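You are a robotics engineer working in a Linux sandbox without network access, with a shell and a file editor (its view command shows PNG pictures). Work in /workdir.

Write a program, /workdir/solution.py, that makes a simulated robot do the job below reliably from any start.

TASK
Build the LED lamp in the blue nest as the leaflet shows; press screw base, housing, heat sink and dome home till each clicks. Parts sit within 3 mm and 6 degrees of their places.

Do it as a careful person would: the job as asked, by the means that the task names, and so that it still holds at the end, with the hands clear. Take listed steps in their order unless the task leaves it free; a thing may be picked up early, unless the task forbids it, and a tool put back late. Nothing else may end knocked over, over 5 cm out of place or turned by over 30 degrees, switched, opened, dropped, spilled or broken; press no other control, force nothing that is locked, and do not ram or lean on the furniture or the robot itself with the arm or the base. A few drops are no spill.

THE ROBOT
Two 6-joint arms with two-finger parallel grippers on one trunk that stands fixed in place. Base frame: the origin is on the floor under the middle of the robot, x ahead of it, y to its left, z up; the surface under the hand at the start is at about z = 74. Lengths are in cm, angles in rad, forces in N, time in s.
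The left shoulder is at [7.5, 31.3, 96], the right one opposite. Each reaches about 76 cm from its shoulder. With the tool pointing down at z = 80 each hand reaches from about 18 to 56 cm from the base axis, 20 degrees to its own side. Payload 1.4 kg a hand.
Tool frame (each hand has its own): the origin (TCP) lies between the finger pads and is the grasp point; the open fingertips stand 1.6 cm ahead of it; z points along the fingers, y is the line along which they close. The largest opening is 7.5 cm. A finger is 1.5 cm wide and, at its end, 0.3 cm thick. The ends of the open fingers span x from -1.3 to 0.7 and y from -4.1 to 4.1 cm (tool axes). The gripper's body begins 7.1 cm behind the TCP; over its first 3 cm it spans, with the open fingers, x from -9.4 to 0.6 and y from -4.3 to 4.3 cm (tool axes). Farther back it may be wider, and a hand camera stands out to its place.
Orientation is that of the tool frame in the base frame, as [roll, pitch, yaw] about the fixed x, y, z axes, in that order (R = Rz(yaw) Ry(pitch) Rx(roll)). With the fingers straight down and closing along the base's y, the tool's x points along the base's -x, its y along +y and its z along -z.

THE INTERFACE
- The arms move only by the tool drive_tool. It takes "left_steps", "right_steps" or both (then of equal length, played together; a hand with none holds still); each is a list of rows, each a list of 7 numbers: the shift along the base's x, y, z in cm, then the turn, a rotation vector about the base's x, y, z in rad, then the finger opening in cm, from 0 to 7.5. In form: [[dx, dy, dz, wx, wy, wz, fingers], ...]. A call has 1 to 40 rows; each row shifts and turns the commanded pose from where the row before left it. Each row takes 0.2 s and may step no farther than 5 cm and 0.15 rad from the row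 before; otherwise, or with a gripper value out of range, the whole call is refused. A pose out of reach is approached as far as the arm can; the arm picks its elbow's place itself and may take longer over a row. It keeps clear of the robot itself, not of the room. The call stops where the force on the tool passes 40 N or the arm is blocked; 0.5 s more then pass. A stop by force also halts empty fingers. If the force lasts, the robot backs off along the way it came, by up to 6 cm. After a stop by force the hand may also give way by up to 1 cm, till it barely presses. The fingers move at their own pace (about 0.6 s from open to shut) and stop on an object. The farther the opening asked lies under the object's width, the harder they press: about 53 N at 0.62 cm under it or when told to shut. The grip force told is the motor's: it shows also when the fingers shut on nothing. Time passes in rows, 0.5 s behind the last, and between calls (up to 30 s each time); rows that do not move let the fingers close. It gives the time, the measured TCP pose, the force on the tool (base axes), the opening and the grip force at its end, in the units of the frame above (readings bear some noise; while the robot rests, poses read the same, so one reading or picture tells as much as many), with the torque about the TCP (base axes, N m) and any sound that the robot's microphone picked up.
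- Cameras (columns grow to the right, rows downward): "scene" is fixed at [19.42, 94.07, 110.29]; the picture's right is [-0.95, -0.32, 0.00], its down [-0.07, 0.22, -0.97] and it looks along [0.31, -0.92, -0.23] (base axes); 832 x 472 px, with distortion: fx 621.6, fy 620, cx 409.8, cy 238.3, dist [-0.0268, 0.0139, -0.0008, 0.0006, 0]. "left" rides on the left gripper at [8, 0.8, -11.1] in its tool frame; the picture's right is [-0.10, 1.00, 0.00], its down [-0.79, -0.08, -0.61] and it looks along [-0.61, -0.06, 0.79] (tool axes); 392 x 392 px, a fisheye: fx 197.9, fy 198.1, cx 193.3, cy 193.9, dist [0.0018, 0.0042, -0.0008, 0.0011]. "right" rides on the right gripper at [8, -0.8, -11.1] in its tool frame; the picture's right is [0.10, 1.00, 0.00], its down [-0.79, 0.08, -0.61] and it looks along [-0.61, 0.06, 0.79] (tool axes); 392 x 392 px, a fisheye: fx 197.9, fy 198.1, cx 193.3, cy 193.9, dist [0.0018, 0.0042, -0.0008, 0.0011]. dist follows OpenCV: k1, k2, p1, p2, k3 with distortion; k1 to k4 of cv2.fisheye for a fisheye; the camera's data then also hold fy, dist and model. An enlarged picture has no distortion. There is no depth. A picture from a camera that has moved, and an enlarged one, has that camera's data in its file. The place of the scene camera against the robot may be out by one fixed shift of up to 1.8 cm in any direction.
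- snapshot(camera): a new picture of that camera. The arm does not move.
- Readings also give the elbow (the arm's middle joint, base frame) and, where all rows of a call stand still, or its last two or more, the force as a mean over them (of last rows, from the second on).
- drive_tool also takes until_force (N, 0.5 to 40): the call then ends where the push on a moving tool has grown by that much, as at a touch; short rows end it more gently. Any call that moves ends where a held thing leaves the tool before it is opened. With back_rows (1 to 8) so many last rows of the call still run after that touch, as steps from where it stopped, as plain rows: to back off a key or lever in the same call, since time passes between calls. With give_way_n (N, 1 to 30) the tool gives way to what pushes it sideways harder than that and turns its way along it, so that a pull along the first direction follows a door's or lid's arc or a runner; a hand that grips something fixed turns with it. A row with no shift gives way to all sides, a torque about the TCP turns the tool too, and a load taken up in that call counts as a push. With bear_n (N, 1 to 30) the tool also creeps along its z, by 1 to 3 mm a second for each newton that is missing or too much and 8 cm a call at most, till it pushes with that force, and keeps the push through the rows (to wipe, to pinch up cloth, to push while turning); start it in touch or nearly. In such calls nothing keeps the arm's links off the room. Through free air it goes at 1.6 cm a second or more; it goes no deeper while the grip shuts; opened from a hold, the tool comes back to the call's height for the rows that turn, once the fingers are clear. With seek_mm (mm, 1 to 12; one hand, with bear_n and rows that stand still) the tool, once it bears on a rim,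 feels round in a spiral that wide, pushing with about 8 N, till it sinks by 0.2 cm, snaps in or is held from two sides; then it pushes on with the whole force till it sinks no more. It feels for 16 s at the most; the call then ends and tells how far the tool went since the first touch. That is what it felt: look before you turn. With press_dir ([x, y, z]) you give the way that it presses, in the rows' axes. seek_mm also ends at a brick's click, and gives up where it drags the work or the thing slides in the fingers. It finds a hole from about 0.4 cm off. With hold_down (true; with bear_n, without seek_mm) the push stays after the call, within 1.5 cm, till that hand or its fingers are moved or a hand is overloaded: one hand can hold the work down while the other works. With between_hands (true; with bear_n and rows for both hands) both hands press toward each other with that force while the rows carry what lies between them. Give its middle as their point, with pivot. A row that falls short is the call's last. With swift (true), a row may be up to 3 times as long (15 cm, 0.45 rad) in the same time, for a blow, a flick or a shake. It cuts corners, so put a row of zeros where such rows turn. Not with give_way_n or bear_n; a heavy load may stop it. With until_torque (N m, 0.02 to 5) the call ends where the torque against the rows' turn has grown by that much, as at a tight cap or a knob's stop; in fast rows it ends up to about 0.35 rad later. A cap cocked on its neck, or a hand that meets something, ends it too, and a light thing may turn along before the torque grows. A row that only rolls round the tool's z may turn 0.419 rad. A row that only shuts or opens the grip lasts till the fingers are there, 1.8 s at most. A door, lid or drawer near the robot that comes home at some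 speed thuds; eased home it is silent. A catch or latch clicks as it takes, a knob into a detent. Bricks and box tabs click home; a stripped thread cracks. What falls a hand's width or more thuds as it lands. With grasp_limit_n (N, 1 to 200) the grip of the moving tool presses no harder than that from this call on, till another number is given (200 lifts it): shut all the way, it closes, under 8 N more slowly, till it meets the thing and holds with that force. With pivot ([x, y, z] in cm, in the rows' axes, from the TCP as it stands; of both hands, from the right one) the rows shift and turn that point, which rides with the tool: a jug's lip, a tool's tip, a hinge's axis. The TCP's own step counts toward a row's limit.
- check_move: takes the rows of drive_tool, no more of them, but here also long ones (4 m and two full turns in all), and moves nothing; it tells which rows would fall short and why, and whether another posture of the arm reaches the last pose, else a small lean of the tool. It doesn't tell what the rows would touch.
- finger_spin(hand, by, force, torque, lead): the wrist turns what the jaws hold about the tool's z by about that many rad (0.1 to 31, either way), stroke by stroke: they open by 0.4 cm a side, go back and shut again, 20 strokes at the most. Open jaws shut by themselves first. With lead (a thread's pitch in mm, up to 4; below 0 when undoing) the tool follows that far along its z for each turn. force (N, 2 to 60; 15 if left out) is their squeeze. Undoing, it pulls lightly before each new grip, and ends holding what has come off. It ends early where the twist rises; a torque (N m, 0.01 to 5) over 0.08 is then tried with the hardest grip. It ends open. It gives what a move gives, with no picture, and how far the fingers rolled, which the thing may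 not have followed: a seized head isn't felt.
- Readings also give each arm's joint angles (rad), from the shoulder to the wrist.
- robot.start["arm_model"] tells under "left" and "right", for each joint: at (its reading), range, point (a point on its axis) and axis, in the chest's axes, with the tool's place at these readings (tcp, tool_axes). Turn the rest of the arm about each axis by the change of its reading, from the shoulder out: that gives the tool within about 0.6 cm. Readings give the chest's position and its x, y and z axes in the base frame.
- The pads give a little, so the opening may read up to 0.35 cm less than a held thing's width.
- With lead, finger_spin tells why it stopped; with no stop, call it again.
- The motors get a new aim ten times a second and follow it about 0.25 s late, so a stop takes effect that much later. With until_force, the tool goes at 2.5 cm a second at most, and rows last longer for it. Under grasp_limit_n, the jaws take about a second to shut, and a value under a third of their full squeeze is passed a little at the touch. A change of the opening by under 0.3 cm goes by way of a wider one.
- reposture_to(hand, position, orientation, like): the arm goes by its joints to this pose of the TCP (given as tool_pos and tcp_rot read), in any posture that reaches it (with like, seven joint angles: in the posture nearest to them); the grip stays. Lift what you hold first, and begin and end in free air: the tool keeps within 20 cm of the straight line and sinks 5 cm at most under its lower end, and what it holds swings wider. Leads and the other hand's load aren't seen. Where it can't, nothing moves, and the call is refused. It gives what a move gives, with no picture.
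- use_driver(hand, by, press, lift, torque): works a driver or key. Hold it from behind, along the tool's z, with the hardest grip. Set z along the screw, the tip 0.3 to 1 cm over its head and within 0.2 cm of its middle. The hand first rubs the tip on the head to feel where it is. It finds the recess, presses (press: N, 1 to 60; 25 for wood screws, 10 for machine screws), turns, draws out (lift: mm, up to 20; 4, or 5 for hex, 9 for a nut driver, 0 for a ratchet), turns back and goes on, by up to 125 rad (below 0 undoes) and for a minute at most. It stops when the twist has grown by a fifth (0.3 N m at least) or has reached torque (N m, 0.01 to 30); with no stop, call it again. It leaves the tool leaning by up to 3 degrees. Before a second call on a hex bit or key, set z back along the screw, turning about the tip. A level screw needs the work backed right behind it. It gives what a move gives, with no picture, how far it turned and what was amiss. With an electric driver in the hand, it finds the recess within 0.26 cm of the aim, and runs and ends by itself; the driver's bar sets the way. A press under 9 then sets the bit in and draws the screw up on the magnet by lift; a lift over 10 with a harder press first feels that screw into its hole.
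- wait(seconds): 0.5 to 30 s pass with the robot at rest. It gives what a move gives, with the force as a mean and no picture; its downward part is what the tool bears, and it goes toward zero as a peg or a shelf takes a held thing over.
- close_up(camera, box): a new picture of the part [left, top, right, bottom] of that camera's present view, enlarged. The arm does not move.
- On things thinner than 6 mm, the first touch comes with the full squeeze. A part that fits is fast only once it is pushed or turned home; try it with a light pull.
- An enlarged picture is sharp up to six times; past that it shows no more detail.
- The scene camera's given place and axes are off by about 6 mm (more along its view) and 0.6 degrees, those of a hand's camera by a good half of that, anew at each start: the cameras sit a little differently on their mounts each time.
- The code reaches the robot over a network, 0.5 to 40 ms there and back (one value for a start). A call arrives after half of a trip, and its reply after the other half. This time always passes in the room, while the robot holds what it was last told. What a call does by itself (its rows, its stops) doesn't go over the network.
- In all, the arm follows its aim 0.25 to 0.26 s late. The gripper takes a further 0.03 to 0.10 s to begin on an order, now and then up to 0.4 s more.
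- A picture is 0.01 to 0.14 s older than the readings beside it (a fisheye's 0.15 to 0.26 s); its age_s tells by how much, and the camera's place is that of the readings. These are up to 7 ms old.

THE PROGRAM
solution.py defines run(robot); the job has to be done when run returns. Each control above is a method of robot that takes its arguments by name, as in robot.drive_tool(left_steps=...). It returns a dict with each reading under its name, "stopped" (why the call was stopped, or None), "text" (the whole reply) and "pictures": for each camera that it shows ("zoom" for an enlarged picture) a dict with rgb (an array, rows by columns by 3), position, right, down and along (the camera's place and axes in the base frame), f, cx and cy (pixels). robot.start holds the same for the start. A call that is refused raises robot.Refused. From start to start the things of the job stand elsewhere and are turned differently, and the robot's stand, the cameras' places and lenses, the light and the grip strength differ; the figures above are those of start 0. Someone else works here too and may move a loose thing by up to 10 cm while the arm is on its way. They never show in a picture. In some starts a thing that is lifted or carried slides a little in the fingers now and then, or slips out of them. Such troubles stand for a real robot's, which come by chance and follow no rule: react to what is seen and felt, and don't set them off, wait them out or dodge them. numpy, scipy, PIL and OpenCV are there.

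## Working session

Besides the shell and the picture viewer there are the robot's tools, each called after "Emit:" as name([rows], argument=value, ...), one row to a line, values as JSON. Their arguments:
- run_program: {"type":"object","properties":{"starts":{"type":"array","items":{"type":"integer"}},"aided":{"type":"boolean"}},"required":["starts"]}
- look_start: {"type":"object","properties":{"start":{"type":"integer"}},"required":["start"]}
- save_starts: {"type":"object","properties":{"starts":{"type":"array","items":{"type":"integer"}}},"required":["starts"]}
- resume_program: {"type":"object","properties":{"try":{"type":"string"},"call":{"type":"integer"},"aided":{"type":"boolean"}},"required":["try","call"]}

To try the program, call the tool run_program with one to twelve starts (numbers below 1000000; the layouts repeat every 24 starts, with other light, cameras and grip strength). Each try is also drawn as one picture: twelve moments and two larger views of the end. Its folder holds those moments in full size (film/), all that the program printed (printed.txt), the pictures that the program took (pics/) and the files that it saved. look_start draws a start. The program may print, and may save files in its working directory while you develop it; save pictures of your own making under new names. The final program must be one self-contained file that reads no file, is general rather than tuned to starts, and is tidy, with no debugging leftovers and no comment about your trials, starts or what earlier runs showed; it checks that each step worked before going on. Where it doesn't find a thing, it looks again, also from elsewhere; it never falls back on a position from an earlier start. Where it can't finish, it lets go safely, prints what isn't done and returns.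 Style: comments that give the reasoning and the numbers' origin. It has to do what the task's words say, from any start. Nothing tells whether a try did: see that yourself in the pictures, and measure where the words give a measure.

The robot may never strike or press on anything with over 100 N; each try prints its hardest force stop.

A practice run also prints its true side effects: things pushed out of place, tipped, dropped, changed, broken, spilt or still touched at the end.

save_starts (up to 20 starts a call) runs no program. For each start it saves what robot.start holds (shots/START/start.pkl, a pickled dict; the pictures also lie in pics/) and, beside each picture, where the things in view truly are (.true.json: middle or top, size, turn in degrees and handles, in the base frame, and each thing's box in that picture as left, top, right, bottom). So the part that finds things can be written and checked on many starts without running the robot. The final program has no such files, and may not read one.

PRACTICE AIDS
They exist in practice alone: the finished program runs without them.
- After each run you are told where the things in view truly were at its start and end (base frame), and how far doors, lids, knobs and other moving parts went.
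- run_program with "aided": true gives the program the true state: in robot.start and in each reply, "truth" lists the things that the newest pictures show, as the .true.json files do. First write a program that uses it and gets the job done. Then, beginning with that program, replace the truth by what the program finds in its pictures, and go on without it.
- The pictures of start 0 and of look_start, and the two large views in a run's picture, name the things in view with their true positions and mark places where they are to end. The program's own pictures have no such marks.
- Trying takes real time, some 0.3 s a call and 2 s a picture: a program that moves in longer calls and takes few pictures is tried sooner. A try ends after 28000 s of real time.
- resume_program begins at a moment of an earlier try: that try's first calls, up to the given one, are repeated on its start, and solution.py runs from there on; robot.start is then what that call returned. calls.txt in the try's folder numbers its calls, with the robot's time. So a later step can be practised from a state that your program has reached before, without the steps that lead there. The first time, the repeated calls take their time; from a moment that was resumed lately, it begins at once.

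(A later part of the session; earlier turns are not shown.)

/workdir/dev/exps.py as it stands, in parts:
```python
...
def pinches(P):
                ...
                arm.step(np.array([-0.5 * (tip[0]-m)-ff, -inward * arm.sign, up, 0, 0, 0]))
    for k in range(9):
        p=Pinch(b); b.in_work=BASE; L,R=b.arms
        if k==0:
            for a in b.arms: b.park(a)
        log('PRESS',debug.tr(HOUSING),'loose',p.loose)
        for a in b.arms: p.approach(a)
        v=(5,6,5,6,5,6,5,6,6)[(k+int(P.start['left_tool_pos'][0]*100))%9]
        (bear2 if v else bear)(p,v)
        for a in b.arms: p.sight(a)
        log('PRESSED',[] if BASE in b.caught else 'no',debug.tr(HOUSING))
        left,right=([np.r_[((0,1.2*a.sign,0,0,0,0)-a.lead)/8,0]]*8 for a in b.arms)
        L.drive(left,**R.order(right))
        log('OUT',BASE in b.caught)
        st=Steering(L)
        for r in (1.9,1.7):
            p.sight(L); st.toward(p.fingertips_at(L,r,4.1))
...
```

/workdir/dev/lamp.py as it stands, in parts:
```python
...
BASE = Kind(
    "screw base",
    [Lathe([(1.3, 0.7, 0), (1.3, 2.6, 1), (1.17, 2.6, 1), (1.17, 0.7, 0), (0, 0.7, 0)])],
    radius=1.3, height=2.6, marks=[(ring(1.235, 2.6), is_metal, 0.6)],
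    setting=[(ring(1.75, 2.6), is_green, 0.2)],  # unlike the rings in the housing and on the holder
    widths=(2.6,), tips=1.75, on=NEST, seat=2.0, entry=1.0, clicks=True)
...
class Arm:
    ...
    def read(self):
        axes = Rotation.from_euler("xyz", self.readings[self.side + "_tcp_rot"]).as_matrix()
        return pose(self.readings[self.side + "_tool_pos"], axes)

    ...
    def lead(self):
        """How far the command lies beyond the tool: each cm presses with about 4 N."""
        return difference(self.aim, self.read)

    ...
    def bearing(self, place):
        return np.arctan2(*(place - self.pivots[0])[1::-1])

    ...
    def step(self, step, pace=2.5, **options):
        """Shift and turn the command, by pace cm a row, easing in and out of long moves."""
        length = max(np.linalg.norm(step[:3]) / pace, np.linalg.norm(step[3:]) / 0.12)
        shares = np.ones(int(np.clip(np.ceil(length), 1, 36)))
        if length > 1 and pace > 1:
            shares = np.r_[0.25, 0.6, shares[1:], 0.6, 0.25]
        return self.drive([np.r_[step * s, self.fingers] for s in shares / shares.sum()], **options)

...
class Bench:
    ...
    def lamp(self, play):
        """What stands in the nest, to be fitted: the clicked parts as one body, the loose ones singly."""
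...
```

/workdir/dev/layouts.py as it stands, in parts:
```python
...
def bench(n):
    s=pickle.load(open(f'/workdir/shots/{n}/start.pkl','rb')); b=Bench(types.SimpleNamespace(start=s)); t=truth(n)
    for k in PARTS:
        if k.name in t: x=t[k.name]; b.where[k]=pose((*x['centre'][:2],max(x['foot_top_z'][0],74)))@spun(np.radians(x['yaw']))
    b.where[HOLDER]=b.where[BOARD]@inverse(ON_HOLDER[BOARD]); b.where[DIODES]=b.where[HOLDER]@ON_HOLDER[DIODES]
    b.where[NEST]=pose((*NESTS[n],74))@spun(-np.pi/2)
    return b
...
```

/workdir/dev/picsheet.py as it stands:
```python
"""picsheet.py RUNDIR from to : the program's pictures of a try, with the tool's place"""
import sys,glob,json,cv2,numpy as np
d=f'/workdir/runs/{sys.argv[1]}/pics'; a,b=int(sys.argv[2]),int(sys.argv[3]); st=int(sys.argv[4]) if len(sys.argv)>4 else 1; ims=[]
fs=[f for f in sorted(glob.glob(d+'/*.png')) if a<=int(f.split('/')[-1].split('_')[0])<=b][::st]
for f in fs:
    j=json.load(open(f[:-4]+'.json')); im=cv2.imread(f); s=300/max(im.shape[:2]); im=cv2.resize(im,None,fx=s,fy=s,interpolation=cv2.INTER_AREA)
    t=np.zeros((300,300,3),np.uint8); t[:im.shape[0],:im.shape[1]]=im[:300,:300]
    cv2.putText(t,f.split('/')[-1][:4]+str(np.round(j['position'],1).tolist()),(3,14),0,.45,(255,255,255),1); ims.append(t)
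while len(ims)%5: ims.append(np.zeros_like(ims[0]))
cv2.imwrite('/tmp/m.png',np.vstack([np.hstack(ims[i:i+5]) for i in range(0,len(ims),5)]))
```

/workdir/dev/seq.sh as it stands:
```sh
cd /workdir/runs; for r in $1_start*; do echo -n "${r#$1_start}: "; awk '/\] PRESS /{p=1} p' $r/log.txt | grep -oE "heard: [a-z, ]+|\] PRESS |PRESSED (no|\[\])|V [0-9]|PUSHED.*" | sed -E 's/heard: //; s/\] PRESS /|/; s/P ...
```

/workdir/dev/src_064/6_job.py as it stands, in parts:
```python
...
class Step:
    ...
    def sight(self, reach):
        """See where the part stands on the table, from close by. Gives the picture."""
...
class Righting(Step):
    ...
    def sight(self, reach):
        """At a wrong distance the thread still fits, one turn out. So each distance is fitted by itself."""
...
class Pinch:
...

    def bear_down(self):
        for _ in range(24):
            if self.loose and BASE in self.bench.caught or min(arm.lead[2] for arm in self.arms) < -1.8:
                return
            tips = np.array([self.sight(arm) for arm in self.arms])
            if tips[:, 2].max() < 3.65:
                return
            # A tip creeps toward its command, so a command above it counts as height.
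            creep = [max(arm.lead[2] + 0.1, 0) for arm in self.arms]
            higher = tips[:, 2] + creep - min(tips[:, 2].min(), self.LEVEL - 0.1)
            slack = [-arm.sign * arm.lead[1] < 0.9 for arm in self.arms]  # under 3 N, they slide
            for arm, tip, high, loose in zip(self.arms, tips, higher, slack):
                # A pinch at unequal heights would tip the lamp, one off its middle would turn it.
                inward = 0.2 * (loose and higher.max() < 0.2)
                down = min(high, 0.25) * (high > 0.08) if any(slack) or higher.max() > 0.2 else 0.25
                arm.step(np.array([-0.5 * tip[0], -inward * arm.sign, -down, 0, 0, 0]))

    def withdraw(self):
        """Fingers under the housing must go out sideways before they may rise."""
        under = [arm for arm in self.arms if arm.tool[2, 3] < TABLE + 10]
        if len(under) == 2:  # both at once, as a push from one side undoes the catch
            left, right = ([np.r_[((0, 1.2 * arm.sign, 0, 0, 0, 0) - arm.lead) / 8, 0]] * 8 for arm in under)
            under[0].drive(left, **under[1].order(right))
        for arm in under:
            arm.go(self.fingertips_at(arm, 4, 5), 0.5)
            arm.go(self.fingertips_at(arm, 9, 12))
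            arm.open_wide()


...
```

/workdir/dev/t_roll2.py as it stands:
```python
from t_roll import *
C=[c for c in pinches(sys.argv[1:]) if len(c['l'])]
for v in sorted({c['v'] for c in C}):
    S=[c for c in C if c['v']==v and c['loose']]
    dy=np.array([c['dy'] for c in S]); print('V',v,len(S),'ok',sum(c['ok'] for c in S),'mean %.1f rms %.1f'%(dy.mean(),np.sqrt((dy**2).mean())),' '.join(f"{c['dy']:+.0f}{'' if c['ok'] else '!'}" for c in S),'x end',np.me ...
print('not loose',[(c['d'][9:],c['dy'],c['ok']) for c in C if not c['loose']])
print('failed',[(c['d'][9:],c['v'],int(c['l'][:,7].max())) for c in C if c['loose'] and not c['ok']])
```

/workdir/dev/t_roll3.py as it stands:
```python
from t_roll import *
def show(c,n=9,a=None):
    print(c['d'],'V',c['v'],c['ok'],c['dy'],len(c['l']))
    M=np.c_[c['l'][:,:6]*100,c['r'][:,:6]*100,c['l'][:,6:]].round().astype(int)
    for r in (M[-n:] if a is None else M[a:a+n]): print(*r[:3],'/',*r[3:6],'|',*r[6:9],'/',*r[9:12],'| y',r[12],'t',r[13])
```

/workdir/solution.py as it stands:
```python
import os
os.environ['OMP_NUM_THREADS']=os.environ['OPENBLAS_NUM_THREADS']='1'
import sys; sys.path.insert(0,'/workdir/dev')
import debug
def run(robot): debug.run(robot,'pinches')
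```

```bash
cd /workdir/dev; python3 t_roll2.py 068; bash seq.sh 068 | grep N; grep -h "OUT" ../runs/068*/log.txt | awk '{print $NF}' | sort | uniq -c; python3 - <<'E'
from t_roll3 import *
C=list(pinches(['068']))
for v in '56':
    S=[c for c in C if c['v']==v]
    print(v,'tilt',np.bincount([int(c['l'][:,7].max()) for c in S]),'turn in bear',np.sqrt(np.mean([(c['dy']-c['l'][0,6])**2 for c in S])).round(1))
E
```

```text
V 5 46 ok 39 mean -0.2 rms 2.6 +5 +2 +1 +3 +1! +0 -3 +0 -5! +0 -2 -3 +1 -1! +1 -1 +2 +1 -1 +3 -3! -1! -3 -3! +0 -1! +0 +10 -1 +0 -3 +0 +2 -1 +0 -1 -1 +0 -3 +1 +0 +0 +0 -6 +1 +1 x end [-0.05 -0.04] tilt 1.4
V 6 58 ok 48 mean -1.0 rms 2.2 -4 +3 -1 -1 +0 +0 +0 +0! +0 -5 -1 -5! -3 +0 +2 -1! +2 +0 -1 -4 -2 -2 -1 +0 -4! +4 -1! -3 -1 -2 -5 -3! +0! -2 -1 -2 -2 +0 +3 +0 -1 +0! -2 +0 -1 +0 -1 -2 -2 +2 -1! +1 -3! +0 -4 -1 +1 +1 x end [-0.11 -0.13] tilt 1.3
not loose [('216', 0.0, True), ('221', 0.0, True), ('226', 2.0, True), ('62', 0.0, True)]
failed [('217', '5', 0), ('217', '6', 0), ('218', '5', 2), ('218', '6', 2), ('220', '6', 2), ('220', '5', 1), ('225', '6', 1), ('225', '5', 1), ('225', '6', 1), ('225', '5', 2), ('226', '5', 1), ('226', '6', 1), ('226', '5', 1), ('226', '6', 0), ('37', '6', 0), ('65', '6', 1), ('65', '6', 3)]
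217: |6sYpsT|5NpT|6sYpT|5sYpT|6sYpT|5sYpsT|6NpT|5sYpT|6sYpT
218: |6sYpT|5NT|6sYpT|5sYpT|6NT|5sYpT|6sYpT|5sYpT|6sYpT
220: |6sYpT|6NT|5sYpT|6sYpT|5NT|6sYpT|5sYpT|6sYpT|5sYpT
225: |5sYpT|6NT|6sYT|5NT|6NT|5NT|6sYpT|5sYpT|6sYpT
226: |6sYpT|5NpT|6sYpT|6sYpT|5sYpT|6NT|5NT|6NT|5sYpT
37: |6sYpT|5sYpT|6sYpT|5sYpT|6sYpT|5sYT|6NpT|5sYpT|6sYpT
65: |5sYpT|6sYpT|5sYpT|6sYpT|5sYpT|6NT|5sYpT|6sYpT|6NT
     17 False
     91 True
5 tilt [  3  26  14   4   1] turn in bear 2.0
6 tilt [  6  37  13   4] turn in bear 2.2
```

```bash
cd /workdir/dev; python3 - <<'E'
from ed import *
s=open('src/6_job.py').read()
a=s.index("    def bear_down(self):"); b=s.index("    def withdraw(self):")
s=s[:a]+'''    def bear_down(self):
        """Squeeze first and press then: under about 3 N the fingertips only slide down the thread."""
        middle, touched, firm = np.zeros(2), False, False
        for _ in range(24):
            if self.loose and BASE in self.bench.caught or min(arm.lead[2] for arm in self.arms) < -1.8:
                return
            tips = np.array([self.sight(arm) for arm in self.arms])
            slack = [-arm.sign * arm.lead[1] < 1.25 for arm in self.arms]
            firm |= not any(slack)
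            if firm and tips[:, 2].max() < 3.65:
                return
            if not touched and tips[0, 1] - tips[1, 1] < 3.25:
                touched, middle = True, tips[:, 0]
            higher = tips[:, 2] - tips[:, 2].min()
            level = higher.max() < 0.2
            for arm, tip, high, loose, x in zip(self.arms, tips, higher, slack, middle):
                inward = 0.2 * (loose and (touched or level))
                if firm:
                    up = -0.25 * (level or high > 0)
                elif touched and tip[2] < self.LEVEL - 0.2 and arm.lead[2] > 0.2:
                    up = 0.0  # it is in the next groove of the thread; lifted from there, it would tip the lamp
                else:
                    up = np.clip(0.7 * (self.LEVEL - 0.05 - tip[2]), -0.2, 0.15) + 0.2 * inward
                # The elbow yields first, so a tip that is pushed inward creeps forward and turns the lamp.
                back = 0.5 * (tip[0] - x + inward * abs(np.tan(arm.bearing(self.nest))))
                arm.step(np.array([-back, -inward * arm.sign, up, 0, 0, 0]))

'''+s[b:]
open('src/6_job.py','w').write(s)
s=open('exps.py').read()
s=s.replace("(bear2 if v else bear)(p,v)","p.bear_down()")
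open('exps.py','w').write(s)
E
./build.sh pinches; python3 names.py
```

```text
undefined set()
unused []
long []
```

Emit:
run_program(starts=[217,218,220,225,226,227,65,69], aided=true)

```text
start 217: the program ran to its end; ended at 777 s after 984 calls; force stops 0; side effects: none; picture: runs/069_start217/film.png
truly, at the start (base frame, cm): driver sleeve middle [33.8, -28.3, 76.2], turned -19.0 degrees; driver board middle [48.8, 15.6, 77.7], turned -103.0 degrees; diode board middle [49.9, 20.7, 76.3], turned -103.0 degrees; screw base middle [26.4, 16.2, 75.3], turned 82.0 degrees; lamp housing middle [47.0, -25.2, 76.1], turned 115.0 degrees; heat sink middle [33.7, 2.6, 75.0], turned -5.0 degrees; diffuser dome middle [26.7, -9.1, 75.9], turned -170.0 degrees; parts holder middle [48.8, 15.6, 75.0], turned -103.0 degrees; leaflet middle [69.2, -6.5, 87.3], turned -98.0 degrees
truly, at the end (base frame, cm): driver sleeve middle [33.8, -28.3, 76.2], turned -19.0 degrees; driver board middle [48.8, 15.6, 77.7], turned -103.0 degrees; diode board middle [49.9, 20.7, 76.3], turned -103.0 degrees; screw base middle [46.0, -5.0, 77.3], turned 138.0 degrees; lamp housing middle [46.0, -5.0, 79.9], turned 173.0 degrees; heat sink middle [33.7, 2.6, 75.0], turned -5.0 degrees; diffuser dome middle [26.7, -9.1, 75.9], turned -170.0 degrees; parts holder middle [48.8, 15.6, 75.0], turned -103.0 degrees; leaflet middle [69.2, -6.5, 87.3], turned -98.0 degrees
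real 1016s cpu 51s done 2

start 218: the program ran to its end; ended at 734 s after 914 calls; force stops 0; side effects: none; picture: runs/069_start218/film.png
truly, at the start (base frame, cm): driver sleeve middle [58.6, 6.5, 76.2], turned 54.0 degrees; driver board middle [49.7, 23.1, 77.7], turned -98.0 degrees; diode board middle [50.4, 28.2, 76.3], turned -98.0 degrees; screw base middle [40.1, -7.2, 75.3], turned 163.0 degrees; lamp housing middle [46.1, -15.8, 76.1], turned 50.0 degrees; heat sink middle [31.4, -3.4, 75.0], turned 56.0 degrees; diffuser dome middle [37.8, 8.3, 75.9], turned -123.0 degrees; parts holder middle [49.7, 23.1, 75.0], turned -98.0 degrees
truly, at the end (base frame, cm): driver sleeve middle [58.6, 6.5, 76.2], turned 54.0 degrees; driver board middle [49.7, 23.1, 77.7], turned -98.0 degrees; diode board middle [50.4, 28.2, 76.3], turned -98.0 degrees; screw base middle [46.0, 0.0, 77.4], turned 163.0 degrees; lamp housing middle [46.0, 0.0, 80.0], turned 63.0 degrees; heat sink middle [31.4, -3.4, 75.0], turned 56.0 degrees; diffuser dome middle [37.8, 8.3, 75.9], turned -123.0 degrees; parts holder middle [49.7, 23.1, 75.0], turned -98.0 degrees; leaflet middle [77.6, -2.5, 87.3], turned -87.0 degrees
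real 962s cpu 47s done 2

start 220: the program ran to its end; ended at 833 s after 1059 calls; force stops 0; side effects: none; picture: runs/069_start220/film.png
truly, at the start (base frame, cm): driver sleeve middle [52.2, -5.6, 76.2], turned -127.0 degrees; driver board middle [45.6, 32.3, 77.7], turned -101.0 degrees; diode board middle [46.6, 37.4, 76.3], turned -101.0 degrees; screw base middle [64.2, 6.4, 75.3], turned -175.0 degrees; lamp housing middle [40.6, 12.1, 76.1], turned 91.0 degrees; heat sink middle [38.6, -13.6, 75.0], turned 59.0 degrees; diffuser dome middle [57.7, 6.1, 75.9], turned 18.0 degrees; parts holder middle [45.6, 32.3, 75.0], turned -101.0 degrees
truly, at the end (base frame, cm): driver sleeve middle [52.2, -5.6, 76.2], turned -127.0 degrees; driver board middle [45.6, 32.3, 77.7], turned -101.0 degrees; diode board middle [46.6, 37.4, 76.3], turned -101.0 degrees; screw base middle [51.0, 10.0, 77.4], turned 176.0 degrees; lamp housing middle [51.0, 10.0, 80.0], turned 88.0 degrees; heat sink middle [38.6, -13.6, 75.0], turned 59.0 degrees; diffuser dome middle [57.7, 6.1, 75.9], turned 18.0 degrees; parts holder middle [45.6, 32.3, 75.0], turned -101.0 degrees; leaflet middle [79.6, 7.1, 87.3], turned -88.0 degrees
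real 1092s cpu 55s done 2

start 225: the program ran to its end; ended at 897 s after 1174 calls; force stops 0; side effects: none; picture: runs/069_start225/film.png
truly, at the start (base frame, cm): driver sleeve middle [39.5, -11.9, 76.2], turned 34.0 degrees; driver board middle [40.2, 6.4, 77.7], turned -107.0 degrees; diode board middle [41.8, 11.4, 76.3], turned -107.0 degrees; screw base middle [32.1, -10.9, 75.3], turned 55.0 degrees; lamp housing middle [56.1, 9.2, 76.1], turned -43.0 degrees; heat sink middle [49.9, -20.7, 75.0], turned -103.0 degrees; diffuser dome middle [51.2, -38.0, 75.9], turned 152.0 degrees; parts holder middle [40.2, 6.4, 75.0], turned -107.0 degrees
truly, at the end (base frame, cm): driver sleeve middle [39.5, -11.9, 76.2], turned 34.0 degrees; driver board middle [40.2, 6.4, 77.7], turned -107.0 degrees; diode board middle [41.8, 11.4, 76.3], turned -107.0 degrees; screw base middle [51.0, -5.1, 77.3], turned 49.0 degrees; lamp housing middle [51.0, -5.1, 79.9], turned -57.0 degrees; heat sink middle [49.9, -20.7, 75.0], turned -103.0 degrees; diffuser dome middle [51.2, -38.0, 75.9], turned 152.0 degrees; parts holder middle [40.2, 6.4, 75.0], turned -107.0 degrees; leaflet middle [79.8, 4.7, 87.3], turned -91.0 degrees
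real 1177s cpu 60s done 2

start 226: the program ran to its end; ended at 763 s after 958 calls; force stops 0; side effects: none; picture: runs/069_start226/film.png
truly, at the start (base frame, cm): driver sleeve middle [45.5, -9.9, 76.2], turned 47.0 degrees; driver board middle [43.7, 21.7, 77.7], turned -119.0 degrees; diode board middle [46.2, 26.3, 76.3], turned -119.0 degrees; screw base middle [63.1, 7.5, 75.3], turned -155.0 degrees; lamp housing middle [63.2, -1.8, 76.1], turned 23.0 degrees; heat sink middle [34.4, -18.7, 75.0], turned -59.0 degrees; diffuser dome middle [44.3, -17.4, 75.9], turned 97.0 degrees; parts holder middle [43.7, 21.7, 75.0], turned -119.0 degrees
truly, at the end (base frame, cm): driver sleeve middle [45.5, -9.9, 76.2], turned 47.0 degrees; driver board middle [43.7, 21.7, 77.7], turned -119.0 degrees; diode board middle [46.2, 26.3, 76.3], turned -119.0 degrees; screw base middle [51.0, 0.0, 77.4], turned -164.0 degrees; lamp housing middle [51.0, 0.0, 80.0], turned 35.0 degrees; heat sink middle [34.4, -18.7, 75.0], turned -59.0 degrees; diffuser dome middle [44.3, -17.4, 75.9], turned 97.0 degrees; parts holder middle [43.7, 21.7, 75.0], turned -119.0 degrees; leaflet middle [82.0, -6.6, 87.3], turned -85.0 degrees
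real 1026s cpu 51s done 2

start 227: the program ran to its end; ended at 768 s after 953 calls; force stops 0; side effects: none; picture: runs/069_start227/film.png
truly, at the start (base frame, cm): driver sleeve middle [53.2, -33.8, 76.2], turned -72.0 degrees; driver board middle [35.1, 15.6, 77.7], turned -57.0 degrees; diode board middle [32.2, 19.9, 76.3], turned -57.0 degrees; screw base middle [31.0, -16.3, 75.3], turned -35.0 degrees; lamp housing middle [54.1, -25.9, 76.1], turned 111.0 degrees; heat sink middle [53.2, 6.9, 75.0], turned 127.0 degrees; diffuser dome middle [54.8, -11.8, 75.9], turned -88.0 degrees; parts holder middle [35.1, 15.6, 75.0], turned -57.0 degrees
truly, at the end (base frame, cm): driver sleeve middle [53.2, -33.8, 76.2], turned -72.0 degrees; driver board middle [35.1, 15.6, 77.7], turned -57.0 degrees; diode board middle [32.2, 19.9, 76.3], turned -57.0 degrees; screw base middle [46.0, -5.0, 77.3], turned -42.0 degrees; lamp housing middle [46.0, -5.0, 79.9], turned 148.0 degrees; heat sink middle [53.2, 6.9, 75.0], turned 127.0 degrees; diffuser dome middle [54.8, -11.8, 75.9], turned -88.0 degrees; parts holder middle [35.1, 15.6, 75.0], turned -57.0 degrees; leaflet middle [75.9, -3.2, 87.3], turned -92.0 degrees
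real 1019s cpu 50s done 2

start 65: the program ran to its end; ended at 743 s after 959 calls; force stops 0; side effects: none; picture: runs/069_start65/film.png
truly, at the start (base frame, cm): driver sleeve middle [29.1, -1.5, 76.2], turned 59.0 degrees; driver board middle [57.0, 20.8, 77.7], turned -67.0 degrees; diode board middle [55.0, 25.6, 76.3], turned -67.0 degrees; screw base middle [40.1, 7.3, 75.3], turned -107.0 degrees; lamp housing middle [59.8, 3.6, 76.1], turned 151.0 degrees; heat sink middle [43.8, -23.2, 75.0], turned -69.0 degrees; diffuser dome middle [51.1, -13.4, 75.9], turned 51.0 degrees
truly, at the end (base frame, cm): driver sleeve middle [29.1, -1.5, 76.2], turned 59.0 degrees; driver board middle [57.0, 20.8, 77.7], turned -67.0 degrees; diode board middle [55.0, 25.6, 76.3], turned -67.0 degrees; screw base middle [51.0, 0.0, 77.4], turned -85.0 degrees; lamp housing middle [51.0, 0.0, 80.0], turned 169.0 degrees; heat sink middle [43.8, -23.2, 75.0], turned -69.0 degrees; diffuser dome middle [51.1, -13.4, 75.9], turned 51.0 degrees; parts holder middle [57.0, 20.8, 75.0], turned -67.0 degrees; leaflet middle [80.2, 2.4, 87.3], turned -74.0 degrees
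real 990s cpu 50s done 2

start 69: the program ran to its end; ended at 794 s after 980 calls; force stops 0; side effects: none; picture: runs/069_start69/film.png
truly, at the start (base frame, cm): driver sleeve middle [41.2, 0.1, 76.2], turned 124.0 degrees; driver board middle [53.7, 24.7, 77.7], turned -103.0 degrees; diode board middle [54.8, 29.7, 76.3], turned -103.0 degrees; screw base middle [35.8, 34.7, 75.3], turned 54.0 degrees; lamp housing middle [43.0, 11.8, 76.1], turned 83.0 degrees; heat sink middle [59.3, -13.1, 75.0], turned -160.0 degrees; diffuser dome middle [61.0, 6.6, 75.9], turned 177.0 degrees; parts holder middle [53.7, 24.7, 75.0], turned -103.0 degrees
truly, at the end (base frame, cm): driver sleeve middle [41.2, 0.1, 76.2], turned 124.0 degrees; driver board middle [53.7, 24.7, 77.7], turned -103.0 degrees; diode board middle [54.8, 29.7, 76.3], turned -103.0 degrees; screw base middle [51.0, 5.0, 77.3], turned 19.0 degrees; lamp housing middle [51.0, 5.0, 79.9], turned 84.0 degrees; heat sink middle [59.3, -13.1, 75.0], turned -160.0 degrees; diffuser dome middle [61.0, 6.6, 75.9], turned 177.0 degrees; parts holder middle [53.7, 24.7, 75.0], turned -103.0 degrees; leaflet middle [81.5, -1.7, 87.3], turned -108.0 degrees
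real 1027s cpu 50s done 2
```

```bash
cd /workdir/dev; python3 t_roll2.py 069; bash seq.sh 069 | grep N; grep -h "OUT" ../runs/069*/log.txt | awk '{print $NF}' | sort | uniq -c; python3 - <<'E'
from t_roll3 import *
S=list(pinches(['069']))
print('tilt',np.bincount([int(c['l'][:,7].max()) for c in S]),'turn in bear',np.sqrt(np.mean([(c['dy']-c['l'][0,6])**2 for c in S])).round(1))
E
```

```text
V 0 70 ok 65 mean -0.5 rms 2.7 +0 +0 +1 +2 +2 -4 +3 +5 +1 -4 -2 -1 -2 -5 -1 -2 -1 -1 +1 +7 +2 +4 +1! -1 +0 +1 +1 -2 -4 -2 -3! -3 -1 -9 -3 +4 -2 -2 -1 -1 -1 -2 -1 -8! +0! +2 +0 +6 +0 +0 -1 -1 +3 -2 -1 -1 -3 +0 +2 -3 +1 -1 +0! -2 +3 +2 -1 +0 -1 +0 x end [-0.06 -0.05] tilt 2.0
not loose [('225', -1.0, True), ('227', 0.0, True)]
failed [('220', '0', 3), ('225', '0', 2), ('226', '0', 9), ('227', '0', 0), ('69', '0', 0)]
220: |sYpT|sYpT|sYpT|sYpT|NT|sYpT|sYpT|sYpT|sYpT
225: |YpT|sYpT|sYpT|sYpT|NT|sYpT|sYpT|sYpT|sYT
226: |sYpT|sYpT|sYpT|sYpT|sYpT|sYpT|sYpT|sYpT|NT
227: |YpsT|NpT|sYpT|sYpT|sYT|sYpT|sYpT|sYpT|sYpT
69: |sYT|NpT|sYpT|sYpT|sYpT|sYpT|sYpT|sYpT|sYpT
      5 False
     67 True
tilt [  5  28  19  15   2   1   0   1   0   1] turn in bear 2.4
```

```bash
cd /workdir/dev; cp src/6_job.py 6_job_v7.py.txt; cp src_064/*.py src/; ./build.sh final; cmp ../solution.py final_064.py && cmp ../solution.py ../runs/065_start408/solution.py && echo identical
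```

```text
identical
```

Emit:
run_program(starts=[420,421,422,423,424,425,426,427,428,429,430,431])

```text
start 420: the program ran to its end; ended at 699 s after 662 calls; force stops 0; side effects: none; picture: runs/070_start420/film.png
truly, at the start (base frame, cm): driver sleeve middle [46.8, -15.2, 76.2], turned -92.0 degrees; driver board middle [56.5, 15.9, 77.7], turned -111.0 degrees; diode board middle [58.4, 20.8, 76.3], turned -111.0 degrees; screw base middle [56.3, 3.3, 75.3], turned -53.0 degrees; lamp housing middle [38.9, 13.8, 76.1], turned 41.0 degrees; heat sink middle [57.6, -11.5, 75.0], turned 94.0 degrees; diffuser dome middle [40.7, -7.0, 75.9], turned -100.0 degrees; parts holder middle [56.5, 15.9, 75.0], turned -111.0 degrees
truly, at the end (base frame, cm): diode board middle [51.0, 0.0, 84.1], turned -87.0 degrees; screw base middle [51.0, 0.0, 77.3], turned -55.0 degrees; lamp housing middle [51.0, 0.0, 79.9], turned 33.0 degrees; heat sink middle [51.0, 0.0, 82.5], turned 109.0 degrees; diffuser dome middle [51.0, 0.0, 84.8], turned -91.0 degrees; parts holder middle [56.5, 15.9, 75.0], turned -111.0 degrees
Trouble: the screw base is not where it was seen.
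Trouble: the diffuser dome is not where it was seen.
The lamp is built; screw base, housing, heat sink and dome are home.

start 421: the program ran to its end; ended at 555 s after 552 calls; force stops 0; side effects: none; picture: runs/070_start421/film.png
truly, at the start (base frame, cm): driver sleeve middle [55.9, -19.0, 76.2], turned -31.0 degrees; driver board middle [52.3, 16.9, 77.7], turned -78.0 degrees; diode board middle [51.3, 22.0, 76.3], turned -78.0 degrees; screw base middle [65.5, -6.4, 75.3], turned -95.0 degrees; lamp housing middle [53.7, -11.8, 76.1], turned 98.0 degrees; heat sink middle [53.0, -30.3, 75.0], turned -56.0 degrees; diffuser dome middle [44.3, -19.3, 75.9], turned -3.0 degrees; parts holder middle [52.3, 16.9, 75.0], turned -78.0 degrees
truly, at the end (base frame, cm): driver sleeve middle [51.1, 0.0, 81.0], turned -87.0 degrees; diode board middle [51.2, 0.0, 84.1], turned -89.0 degrees; screw base middle [51.0, 0.0, 77.3], turned -44.0 degrees; lamp housing middle [51.0, 0.0, 79.9], turned 120.0 degrees; heat sink middle [51.0, 0.0, 82.5], turned -21.0 degrees; diffuser dome middle [51.0, 0.0, 84.8], turned 15.0 degrees; parts holder middle [52.3, 16.9, 75.0], turned -78.0 degrees
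Trouble: the right arm was stopped: stopped in row 5 (right hand): the held thing left the tool; the commanded pose is now the measured one.
Trouble: the heat sink has slipped out of the fingers.
The lamp is built; screw base, housing, heat sink and dome are home.

start 422: the program ran to its end; ended at 613 s after 631 calls; force stops 0; side effects: none; picture: runs/070_start422/film.png
truly, at the start (base frame, cm): driver sleeve middle [50.6, -13.6, 76.2], turned -40.0 degrees; driver board middle [42.4, 29.1, 77.7], turned -110.0 degrees; diode board middle [44.1, 34.0, 76.3], turned -110.0 degrees; screw base middle [54.8, 18.9, 75.3], turned -86.0 degrees; lamp housing middle [64.5, -14.7, 76.1], turned -73.0 degrees; heat sink middle [32.5, 2.1, 75.0], turned -137.0 degrees; diffuser dome middle [53.8, 0.2, 75.9], turned 76.0 degrees; parts holder middle [42.4, 29.1, 75.0], turned -110.0 degrees
truly, at the end (base frame, cm): driver sleeve middle [46.0, 10.0, 81.0], turned -91.0 degrees; driver board middle [46.0, 10.1, 81.7], turned -91.0 degrees; diode board middle [46.1, 10.0, 84.1], turned -92.0 degrees; screw base middle [46.0, 10.0, 77.3], turned -100.0 degrees; lamp housing middle [46.0, 10.0, 79.9], turned -41.0 degrees; heat sink middle [46.0, 10.0, 82.5], turned -118.0 degrees; diffuser dome middle [46.0, 10.0, 84.8], turned 72.0 degrees; parts holder middle [42.4, 29.1, 75.0], turned -110.0 degrees
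The lamp is built; screw base, housing, heat sink and dome are home.

start 423: the program ran to its end; ended at 602 s after 597 calls; force stops 0; side effects: none; picture: runs/070_start423/film.png
truly, at the start (base frame, cm): driver sleeve middle [56.6, -24.8, 76.2], turned 144.0 degrees; driver board middle [48.1, 24.1, 77.7], turned -54.0 degrees; diode board middle [45.0, 28.3, 76.3], turned -54.0 degrees; screw base middle [35.9, -7.8, 75.3], turned -48.0 degrees; lamp housing middle [34.6, -17.7, 76.1], turned -89.0 degrees; heat sink middle [47.1, -12.3, 75.0], turned -167.0 degrees; diffuser dome middle [53.4, 4.0, 75.9], turned 129.0 degrees; parts holder middle [48.1, 24.1, 75.0], turned -54.0 degrees; leaflet middle [71.2, -0.7, 87.3], turned -86.0 degrees
truly, at the end (base frame, cm): driver sleeve middle [46.0, 5.0, 81.0], turned -88.0 degrees; driver board middle [46.0, 5.0, 81.7], turned -88.0 degrees; diode board middle [46.0, 5.0, 84.1], turned -90.0 degrees; screw base middle [46.0, 5.0, 77.3], turned -42.0 degrees; lamp housing middle [46.0, 5.0, 79.9], turned -64.0 degrees; heat sink middle [46.0, 5.0, 82.5], turned -149.0 degrees; diffuser dome middle [46.0, 5.0, 84.8], turned 118.0 degrees; parts holder middle [48.1, 24.1, 75.0], turned -54.0 degrees
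Trouble: the lamp housing is not where it was seen.
The lamp is built; screw base, housing, heat sink and dome are home.

start 424: the program ran to its end; ended at 496 s after 498 calls; force stops 0; side effects: none; picture: runs/070_start424/film.png
truly, at the start (base frame, cm): driver sleeve middle [35.4, 9.3, 76.2], turned -124.0 degrees; driver board middle [41.7, 32.0, 77.7], turned -88.0 degrees; diode board middle [41.5, 37.2, 76.3], turned -88.0 degrees; screw base middle [41.7, -10.0, 75.3], turned -167.0 degrees; lamp housing middle [31.3, 16.8, 76.1], turned -35.0 degrees; heat sink middle [32.7, -18.0, 75.0], turned -18.0 degrees; diffuser dome middle [38.0, -2.8, 75.9], turned 151.0 degrees; parts holder middle [41.7, 32.0, 75.0], turned -88.0 degrees; leaflet middle [64.9, 17.0, 87.3], turned -81.0 degrees
truly, at the end (base frame, cm): driver sleeve middle [46.0, 10.0, 81.0], turned -89.0 degrees; driver board middle [46.0, 10.0, 81.7], turned -90.0 degrees; diode board middle [46.0, 10.1, 84.1], turned -90.0 degrees; screw base middle [46.0, 10.0, 77.3], turned -147.0 degrees; lamp housing middle [46.0, 10.0, 79.9], turned -26.0 degrees; heat sink middle [46.0, 10.0, 82.5], turned -8.0 degrees; diffuser dome middle [46.0, 10.0, 84.8], turned 170.0 degrees; parts holder middle [41.7, 32.0, 75.0], turned -88.0 degrees; leaflet middle [64.9, 17.0, 87.3], turned -81.0 degrees
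The lamp is built; screw base, housing, heat sink and dome are home.

start 425: the program ran to its end; ended at 521 s after 550 calls; force stops 0; side effects: none; picture: runs/070_start425/film.png
truly, at the start (base frame, cm): driver sleeve middle [29.1, -1.5, 76.2], turned 59.0 degrees; driver board middle [57.0, 20.8, 77.7], turned -67.0 degrees; diode board middle [55.0, 25.6, 76.3], turned -67.0 degrees; screw base middle [40.1, 7.3, 75.3], turned -107.0 degrees; lamp housing middle [59.8, 3.6, 76.1], turned 151.0 degrees; heat sink middle [43.8, -23.2, 75.0], turned -69.0 degrees; diffuser dome middle [51.1, -13.4, 75.9], turned 51.0 degrees
truly, at the end (base frame, cm): driver sleeve middle [51.0, 0.0, 81.0], turned 94.0 degrees; driver board middle [51.0, 0.0, 81.7], turned -87.0 degrees; diode board middle [50.9, 0.0, 84.1], turned -89.0 degrees; screw base middle [51.0, 0.0, 77.3], turned -105.0 degrees; lamp housing middle [51.0, 0.0, 79.9], turned 147.0 degrees; heat sink middle [51.0, 0.0, 82.5], turned -42.0 degrees; diffuser dome middle [51.0, 0.0, 84.8], turned 66.0 degrees; parts holder middle [57.0, 20.8, 75.0], turned -67.0 degrees
The lamp is built; screw base, housing, heat sink and dome are home.

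start 426: the program ran to its end; ended at 556 s after 588 calls; force stops 0; side effects: none; picture: runs/070_start426/film.png
truly, at the start (base frame, cm): driver sleeve middle [42.0, -18.5, 76.2], turned -98.0 degrees; driver board middle [52.9, 17.7, 77.7], turned -106.0 degrees; diode board middle [54.3, 22.7, 76.3], turned -106.0 degrees; screw base middle [45.1, -11.1, 75.3], turned 104.0 degrees; lamp housing middle [38.4, 6.1, 76.1], turned -135.0 degrees; heat sink middle [54.2, -14.0, 75.0], turned -3.0 degrees; diffuser dome middle [59.3, 2.8, 75.9], turned 154.0 degrees
truly, at the end (base frame, cm): driver sleeve middle [51.0, 0.0, 81.0], turned -89.0 degrees; driver board middle [50.9, 0.1, 81.7], turned -89.0 degrees; diode board middle [51.0, 0.0, 84.1], turned -89.0 degrees; screw base middle [51.0, 0.0, 77.3], turned 110.0 degrees; lamp housing middle [51.0, 0.0, 79.9], turned -139.0 degrees; heat sink middle [51.0, 0.0, 82.5], turned 11.0 degrees; diffuser dome middle [51.0, 0.0, 84.8], turned 136.0 degrees; parts holder middle [52.9, 17.7, 75.0], turned -106.0 degrees
Trouble: the lamp housing is not where it was seen.
The lamp is built; screw base, housing, heat sink and dome are home.

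start 427: the program ran to its end; ended at 559 s after 581 calls; force stops 0; side effects: none; picture: runs/070_start427/film.png
truly, at the start (base frame, cm): driver sleeve middle [50.6, 0.0, 76.2], turned -94.0 degrees; driver board middle [46.4, 28.7, 77.7], turned -91.0 degrees; diode board middle [46.5, 33.9, 76.3], turned -91.0 degrees; screw base middle [37.7, 34.7, 75.3], turned 25.0 degrees; lamp housing middle [43.5, -2.0, 76.1], turned 37.0 degrees; heat sink middle [41.7, -20.4, 75.0], turned 38.0 degrees; diffuser dome middle [29.9, 16.1, 75.9], turned 124.0 degrees; parts holder middle [46.4, 28.7, 75.0], turned -91.0 degrees; leaflet middle [72.5, 14.8, 87.3], turned -76.0 degrees
truly, at the end (base frame, cm): driver sleeve middle [46.0, 10.0, 81.0], turned -94.0 degrees; driver board middle [46.0, 9.9, 81.7], turned -94.0 degrees; diode board middle [46.1, 10.0, 84.1], turned -94.0 degrees; screw base middle [46.0, 10.0, 77.3], turned -14.0 degrees; lamp housing middle [46.0, 10.0, 79.9], turned 48.0 degrees; heat sink middle [46.0, 10.0, 82.5], turned 65.0 degrees; diffuser dome middle [46.0, 10.0, 84.8], turned 144.0 degrees; parts holder middle [46.4, 28.7, 75.0], turned -91.0 degrees
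The lamp is built; screw base, housing, heat sink and dome are home.

start 428: the program ran to its end; ended at 552 s after 598 calls; force stops 0; side effects: none; picture: runs/070_start428/film.png
truly, at the start (base frame, cm): driver sleeve middle [42.0, -14.3, 76.2], turned -148.0 degrees; driver board middle [50.3, 21.0, 77.7], turned -100.0 degrees; diode board middle [51.2, 26.1, 76.3], turned -100.0 degrees; screw base middle [35.9, 21.6, 75.3], turned 23.0 degrees; lamp housing middle [33.8, -2.0, 76.1], turned -175.0 degrees; heat sink middle [58.9, -5.8, 75.0], turned -66.0 degrees; diffuser dome middle [51.0, -14.9, 75.9], turned 37.0 degrees; parts holder middle [50.3, 21.0, 75.0], turned -100.0 degrees
truly, at the end (base frame, cm): driver sleeve middle [46.0, 0.0, 81.0], turned -85.0 degrees; driver board middle [46.0, 0.1, 81.7], turned -85.0 degrees; diode board middle [46.0, 0.0, 84.1], turned -85.0 degrees; screw base middle [46.0, 0.0, 77.3], turned 8.0 degrees; lamp housing middle [46.0, 0.0, 79.9], turned -178.0 degrees; heat sink middle [46.0, 0.0, 82.5], turned -47.0 degrees; diffuser dome middle [46.0, 0.0, 84.8], turned 61.0 degrees; parts holder middle [50.3, 21.0, 75.0], turned -100.0 degrees
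The lamp is built; screw base, housing, heat sink and dome are home.

start 429: the program ran to its end; ended at 629 s after 653 calls; force stops 0; side effects: none; picture: runs/070_start429/film.png
truly, at the start (base frame, cm): driver sleeve middle [41.2, 0.1, 76.2], turned 124.0 degrees; driver board middle [53.7, 24.7, 77.7], turned -103.0 degrees; diode board middle [54.8, 29.8, 76.3], turned -103.0 degrees; screw base middle [35.8, 34.7, 75.3], turned 54.0 degrees; lamp housing middle [43.0, 11.8, 76.1], turned 83.0 degrees; heat sink middle [59.3, -13.0, 75.0], turned -160.0 degrees; diffuser dome middle [61.0, 6.6, 75.9], turned 177.0 degrees
truly, at the end (base frame, cm): driver sleeve middle [51.0, 5.0, 81.0], turned 90.0 degrees; driver board middle [51.0, 5.0, 81.7], turned -90.0 degrees; diode board middle [50.9, 5.0, 84.1], turned -91.0 degrees; screw base middle [51.0, 5.0, 77.3], turned 16.0 degrees; lamp housing middle [51.0, 5.0, 79.9], turned 81.0 degrees; heat sink middle [51.0, 5.0, 82.5], turned -141.0 degrees; diffuser dome middle [51.0, 5.0, 84.8], turned -177.0 degrees; parts holder middle [53.7, 24.7, 75.0], turned -103.0 degrees
Trouble: the diffuser dome is not where it was seen.
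The lamp is built; screw base, housing, heat sink and dome are home.

start 430: the program ran to its end; ended at 668 s after 678 calls; force stops 0; side effects: none; picture: runs/070_start430/film.png
truly, at the start (base frame, cm): driver sleeve middle [41.0, -22.7, 76.2], turned -72.0 degrees; driver board middle [46.1, 15.9, 77.7], turned -53.0 degrees; diode board middle [43.0, 20.1, 76.3], turned -53.0 degrees; screw base middle [53.0, -20.3, 75.3], turned -148.0 degrees; lamp housing middle [30.2, 1.6, 76.1], turned -60.0 degrees; heat sink middle [58.4, -8.4, 75.0], turned 128.0 degrees; diffuser dome middle [40.0, -39.0, 75.9], turned -156.0 degrees; parts holder middle [46.1, 15.9, 75.0], turned -53.0 degrees
truly, at the end (base frame, cm): driver sleeve middle [46.0, -5.0, 81.0], turned -92.0 degrees; driver board middle [46.0, -4.9, 81.7], turned -92.0 degrees; diode board middle [45.9, -5.0, 84.1], turned -92.0 degrees; screw base middle [46.0, -5.0, 77.3], turned -132.0 degrees; lamp housing middle [46.0, -5.0, 79.9], turned -84.0 degrees; heat sink middle [46.0, -5.0, 82.5], turned 144.0 degrees; diffuser dome middle [46.0, -5.0, 84.8], turned -112.0 degrees; parts holder middle [46.1, 15.9, 75.0], turned -53.0 degrees
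The lamp is built; screw base, housing, heat sink and dome are home.

start 431: the program ran to its end; ended at 520 s after 543 calls; force stops 0; side effects: none; picture: runs/070_start431/film.png
truly, at the start (base frame, cm): driver sleeve middle [40.9, -0.5, 76.2], turned -63.0 degrees; driver board middle [52.9, 22.4, 77.7], turned -79.0 degrees; diode board middle [51.8, 27.5, 76.3], turned -79.0 degrees; screw base middle [43.6, 14.4, 75.3], turned 0.0 degrees; lamp housing middle [53.8, 0.3, 76.1], turned -165.0 degrees; heat sink middle [35.0, -14.2, 75.0], turned -166.0 degrees; diffuser dome middle [61.2, -17.6, 75.9], turned 128.0 degrees; parts holder middle [52.9, 22.4, 75.0], turned -79.0 degrees
truly, at the end (base frame, cm): driver sleeve middle [46.0, 5.0, 81.0], turned -94.0 degrees; driver board middle [45.9, 5.0, 81.7], turned -93.0 degrees; diode board middle [46.0, 5.0, 84.1], turned -94.0 degrees; screw base middle [46.0, 5.0, 77.3], turned -15.0 degrees; lamp housing middle [46.0, 5.0, 79.9], turned -168.0 degrees; heat sink middle [46.0, 5.0, 82.5], turned -159.0 degrees; diffuser dome middle [46.0, 5.0, 84.8], turned 152.0 degrees; parts holder middle [52.9, 22.4, 75.0], turned -79.0 degrees
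The lamp is built; screw base, housing, heat sink and dome are home.
```

```bash
cd /workdir/dev; python3 picsheet.py 070_start420 370 540 16; cp /tmp/m.png /tmp/a.png; python3 picsheet.py 070_start421 240 450 22; python3 - <<'E'
import cv2,numpy as np
ends=[cv2.resize(cv2.imread(f'/workdir/runs/070_start{n}/film.png')[690:980,90:480],(250,186),interpolation=cv2.INTER_AREA) for n in range(420,432)]
cv2.imwrite('/tmp/m.png',np.vstack([np.hstack(ends[:6]),np.hstack(ends[6:]),cv2.imread('/tmp/a.png')[:300],cv2.imread('/tmp/m.png')[:300]]))
E
cd ../runs; grep -l "not where it was seen" 064*/printed.txt 065*/printed.txt 070*/printed.txt | wc -l; cat 064*/printed.txt 065*/printed.txt 070*/printed.txt | cut -c1-70 | sort | uniq -c; cmp ../solution.py 070_start420/solution.py && echo same
```

```text
8
     36 The lamp is built; screw base, housing, heat sink and dome are home.
      3 Trouble: the diffuser dome is not where it was seen.
      1 Trouble: the driver board does not go in.
      2 Trouble: the heat sink has slipped out of the fingers.
      3 Trouble: the lamp housing is not where it was seen.
      1 Trouble: the right arm was stopped: stopped in row 10 (right hand): th
      1 Trouble: the right arm was stopped: stopped in row 5 (right hand): the
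      4 Trouble: the screw base is not where it was seen.
      1 Trouble: there is no way to reach the tipped screw base.
same
```

View /tmp/m.png

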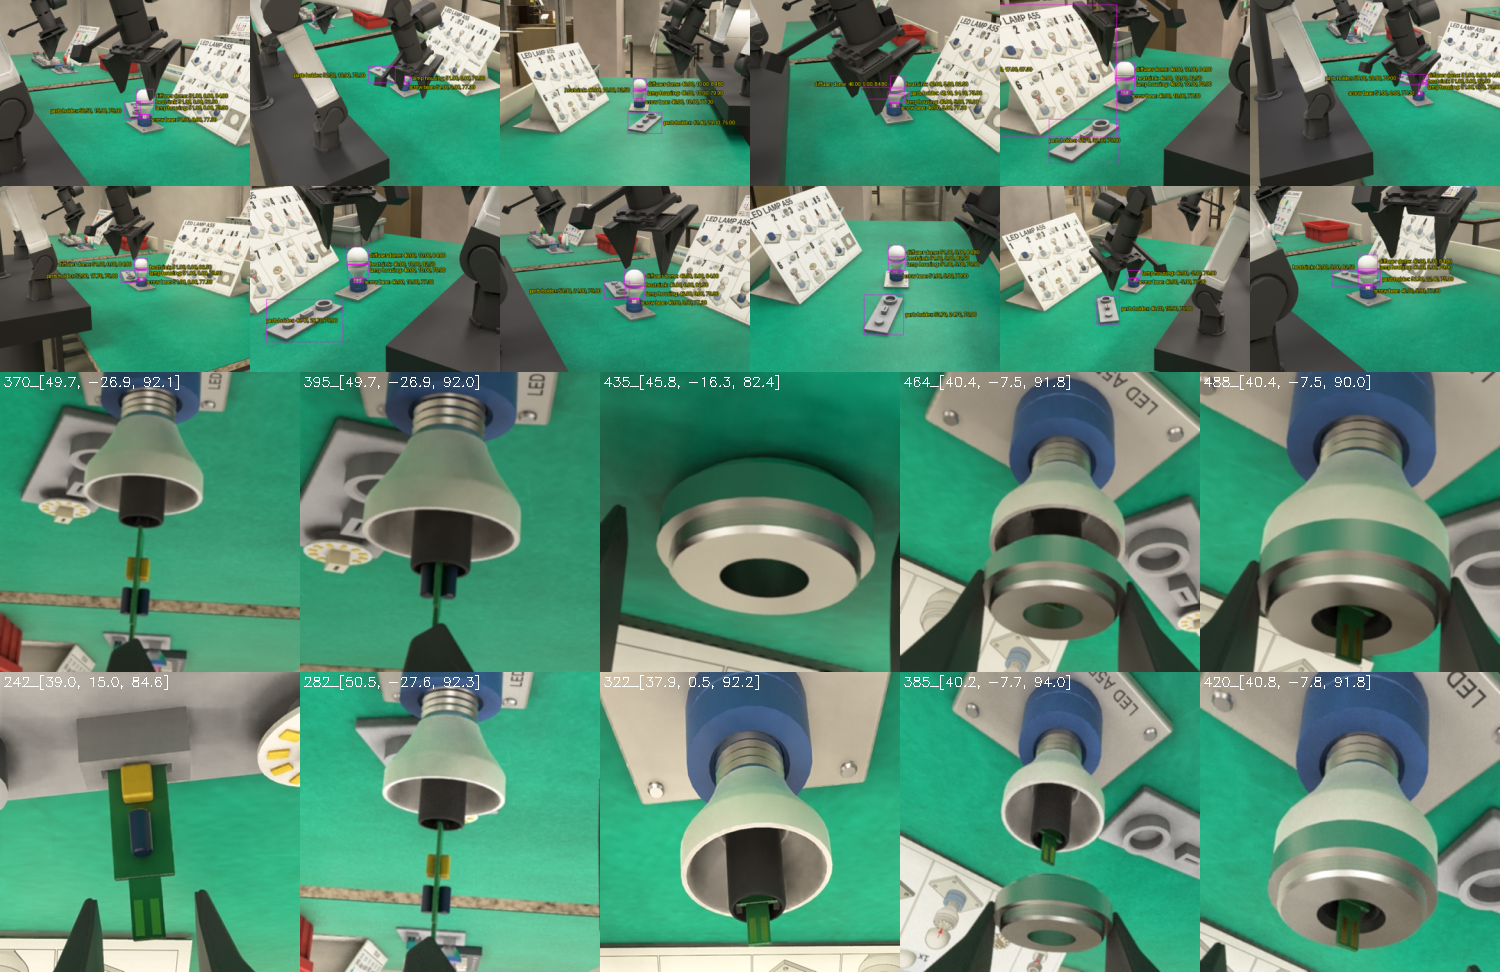

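```bash
cd /workdir && cmp solution.py dev/final_064.py && echo same && python3 -m py_compile solution.py && echo compiles && wc -l solution.py && grep -nE "open\(|pickle|truth|imwrite|\.save\(" solution.py | head
```

```text
same
compiles
1923 solution.py
```

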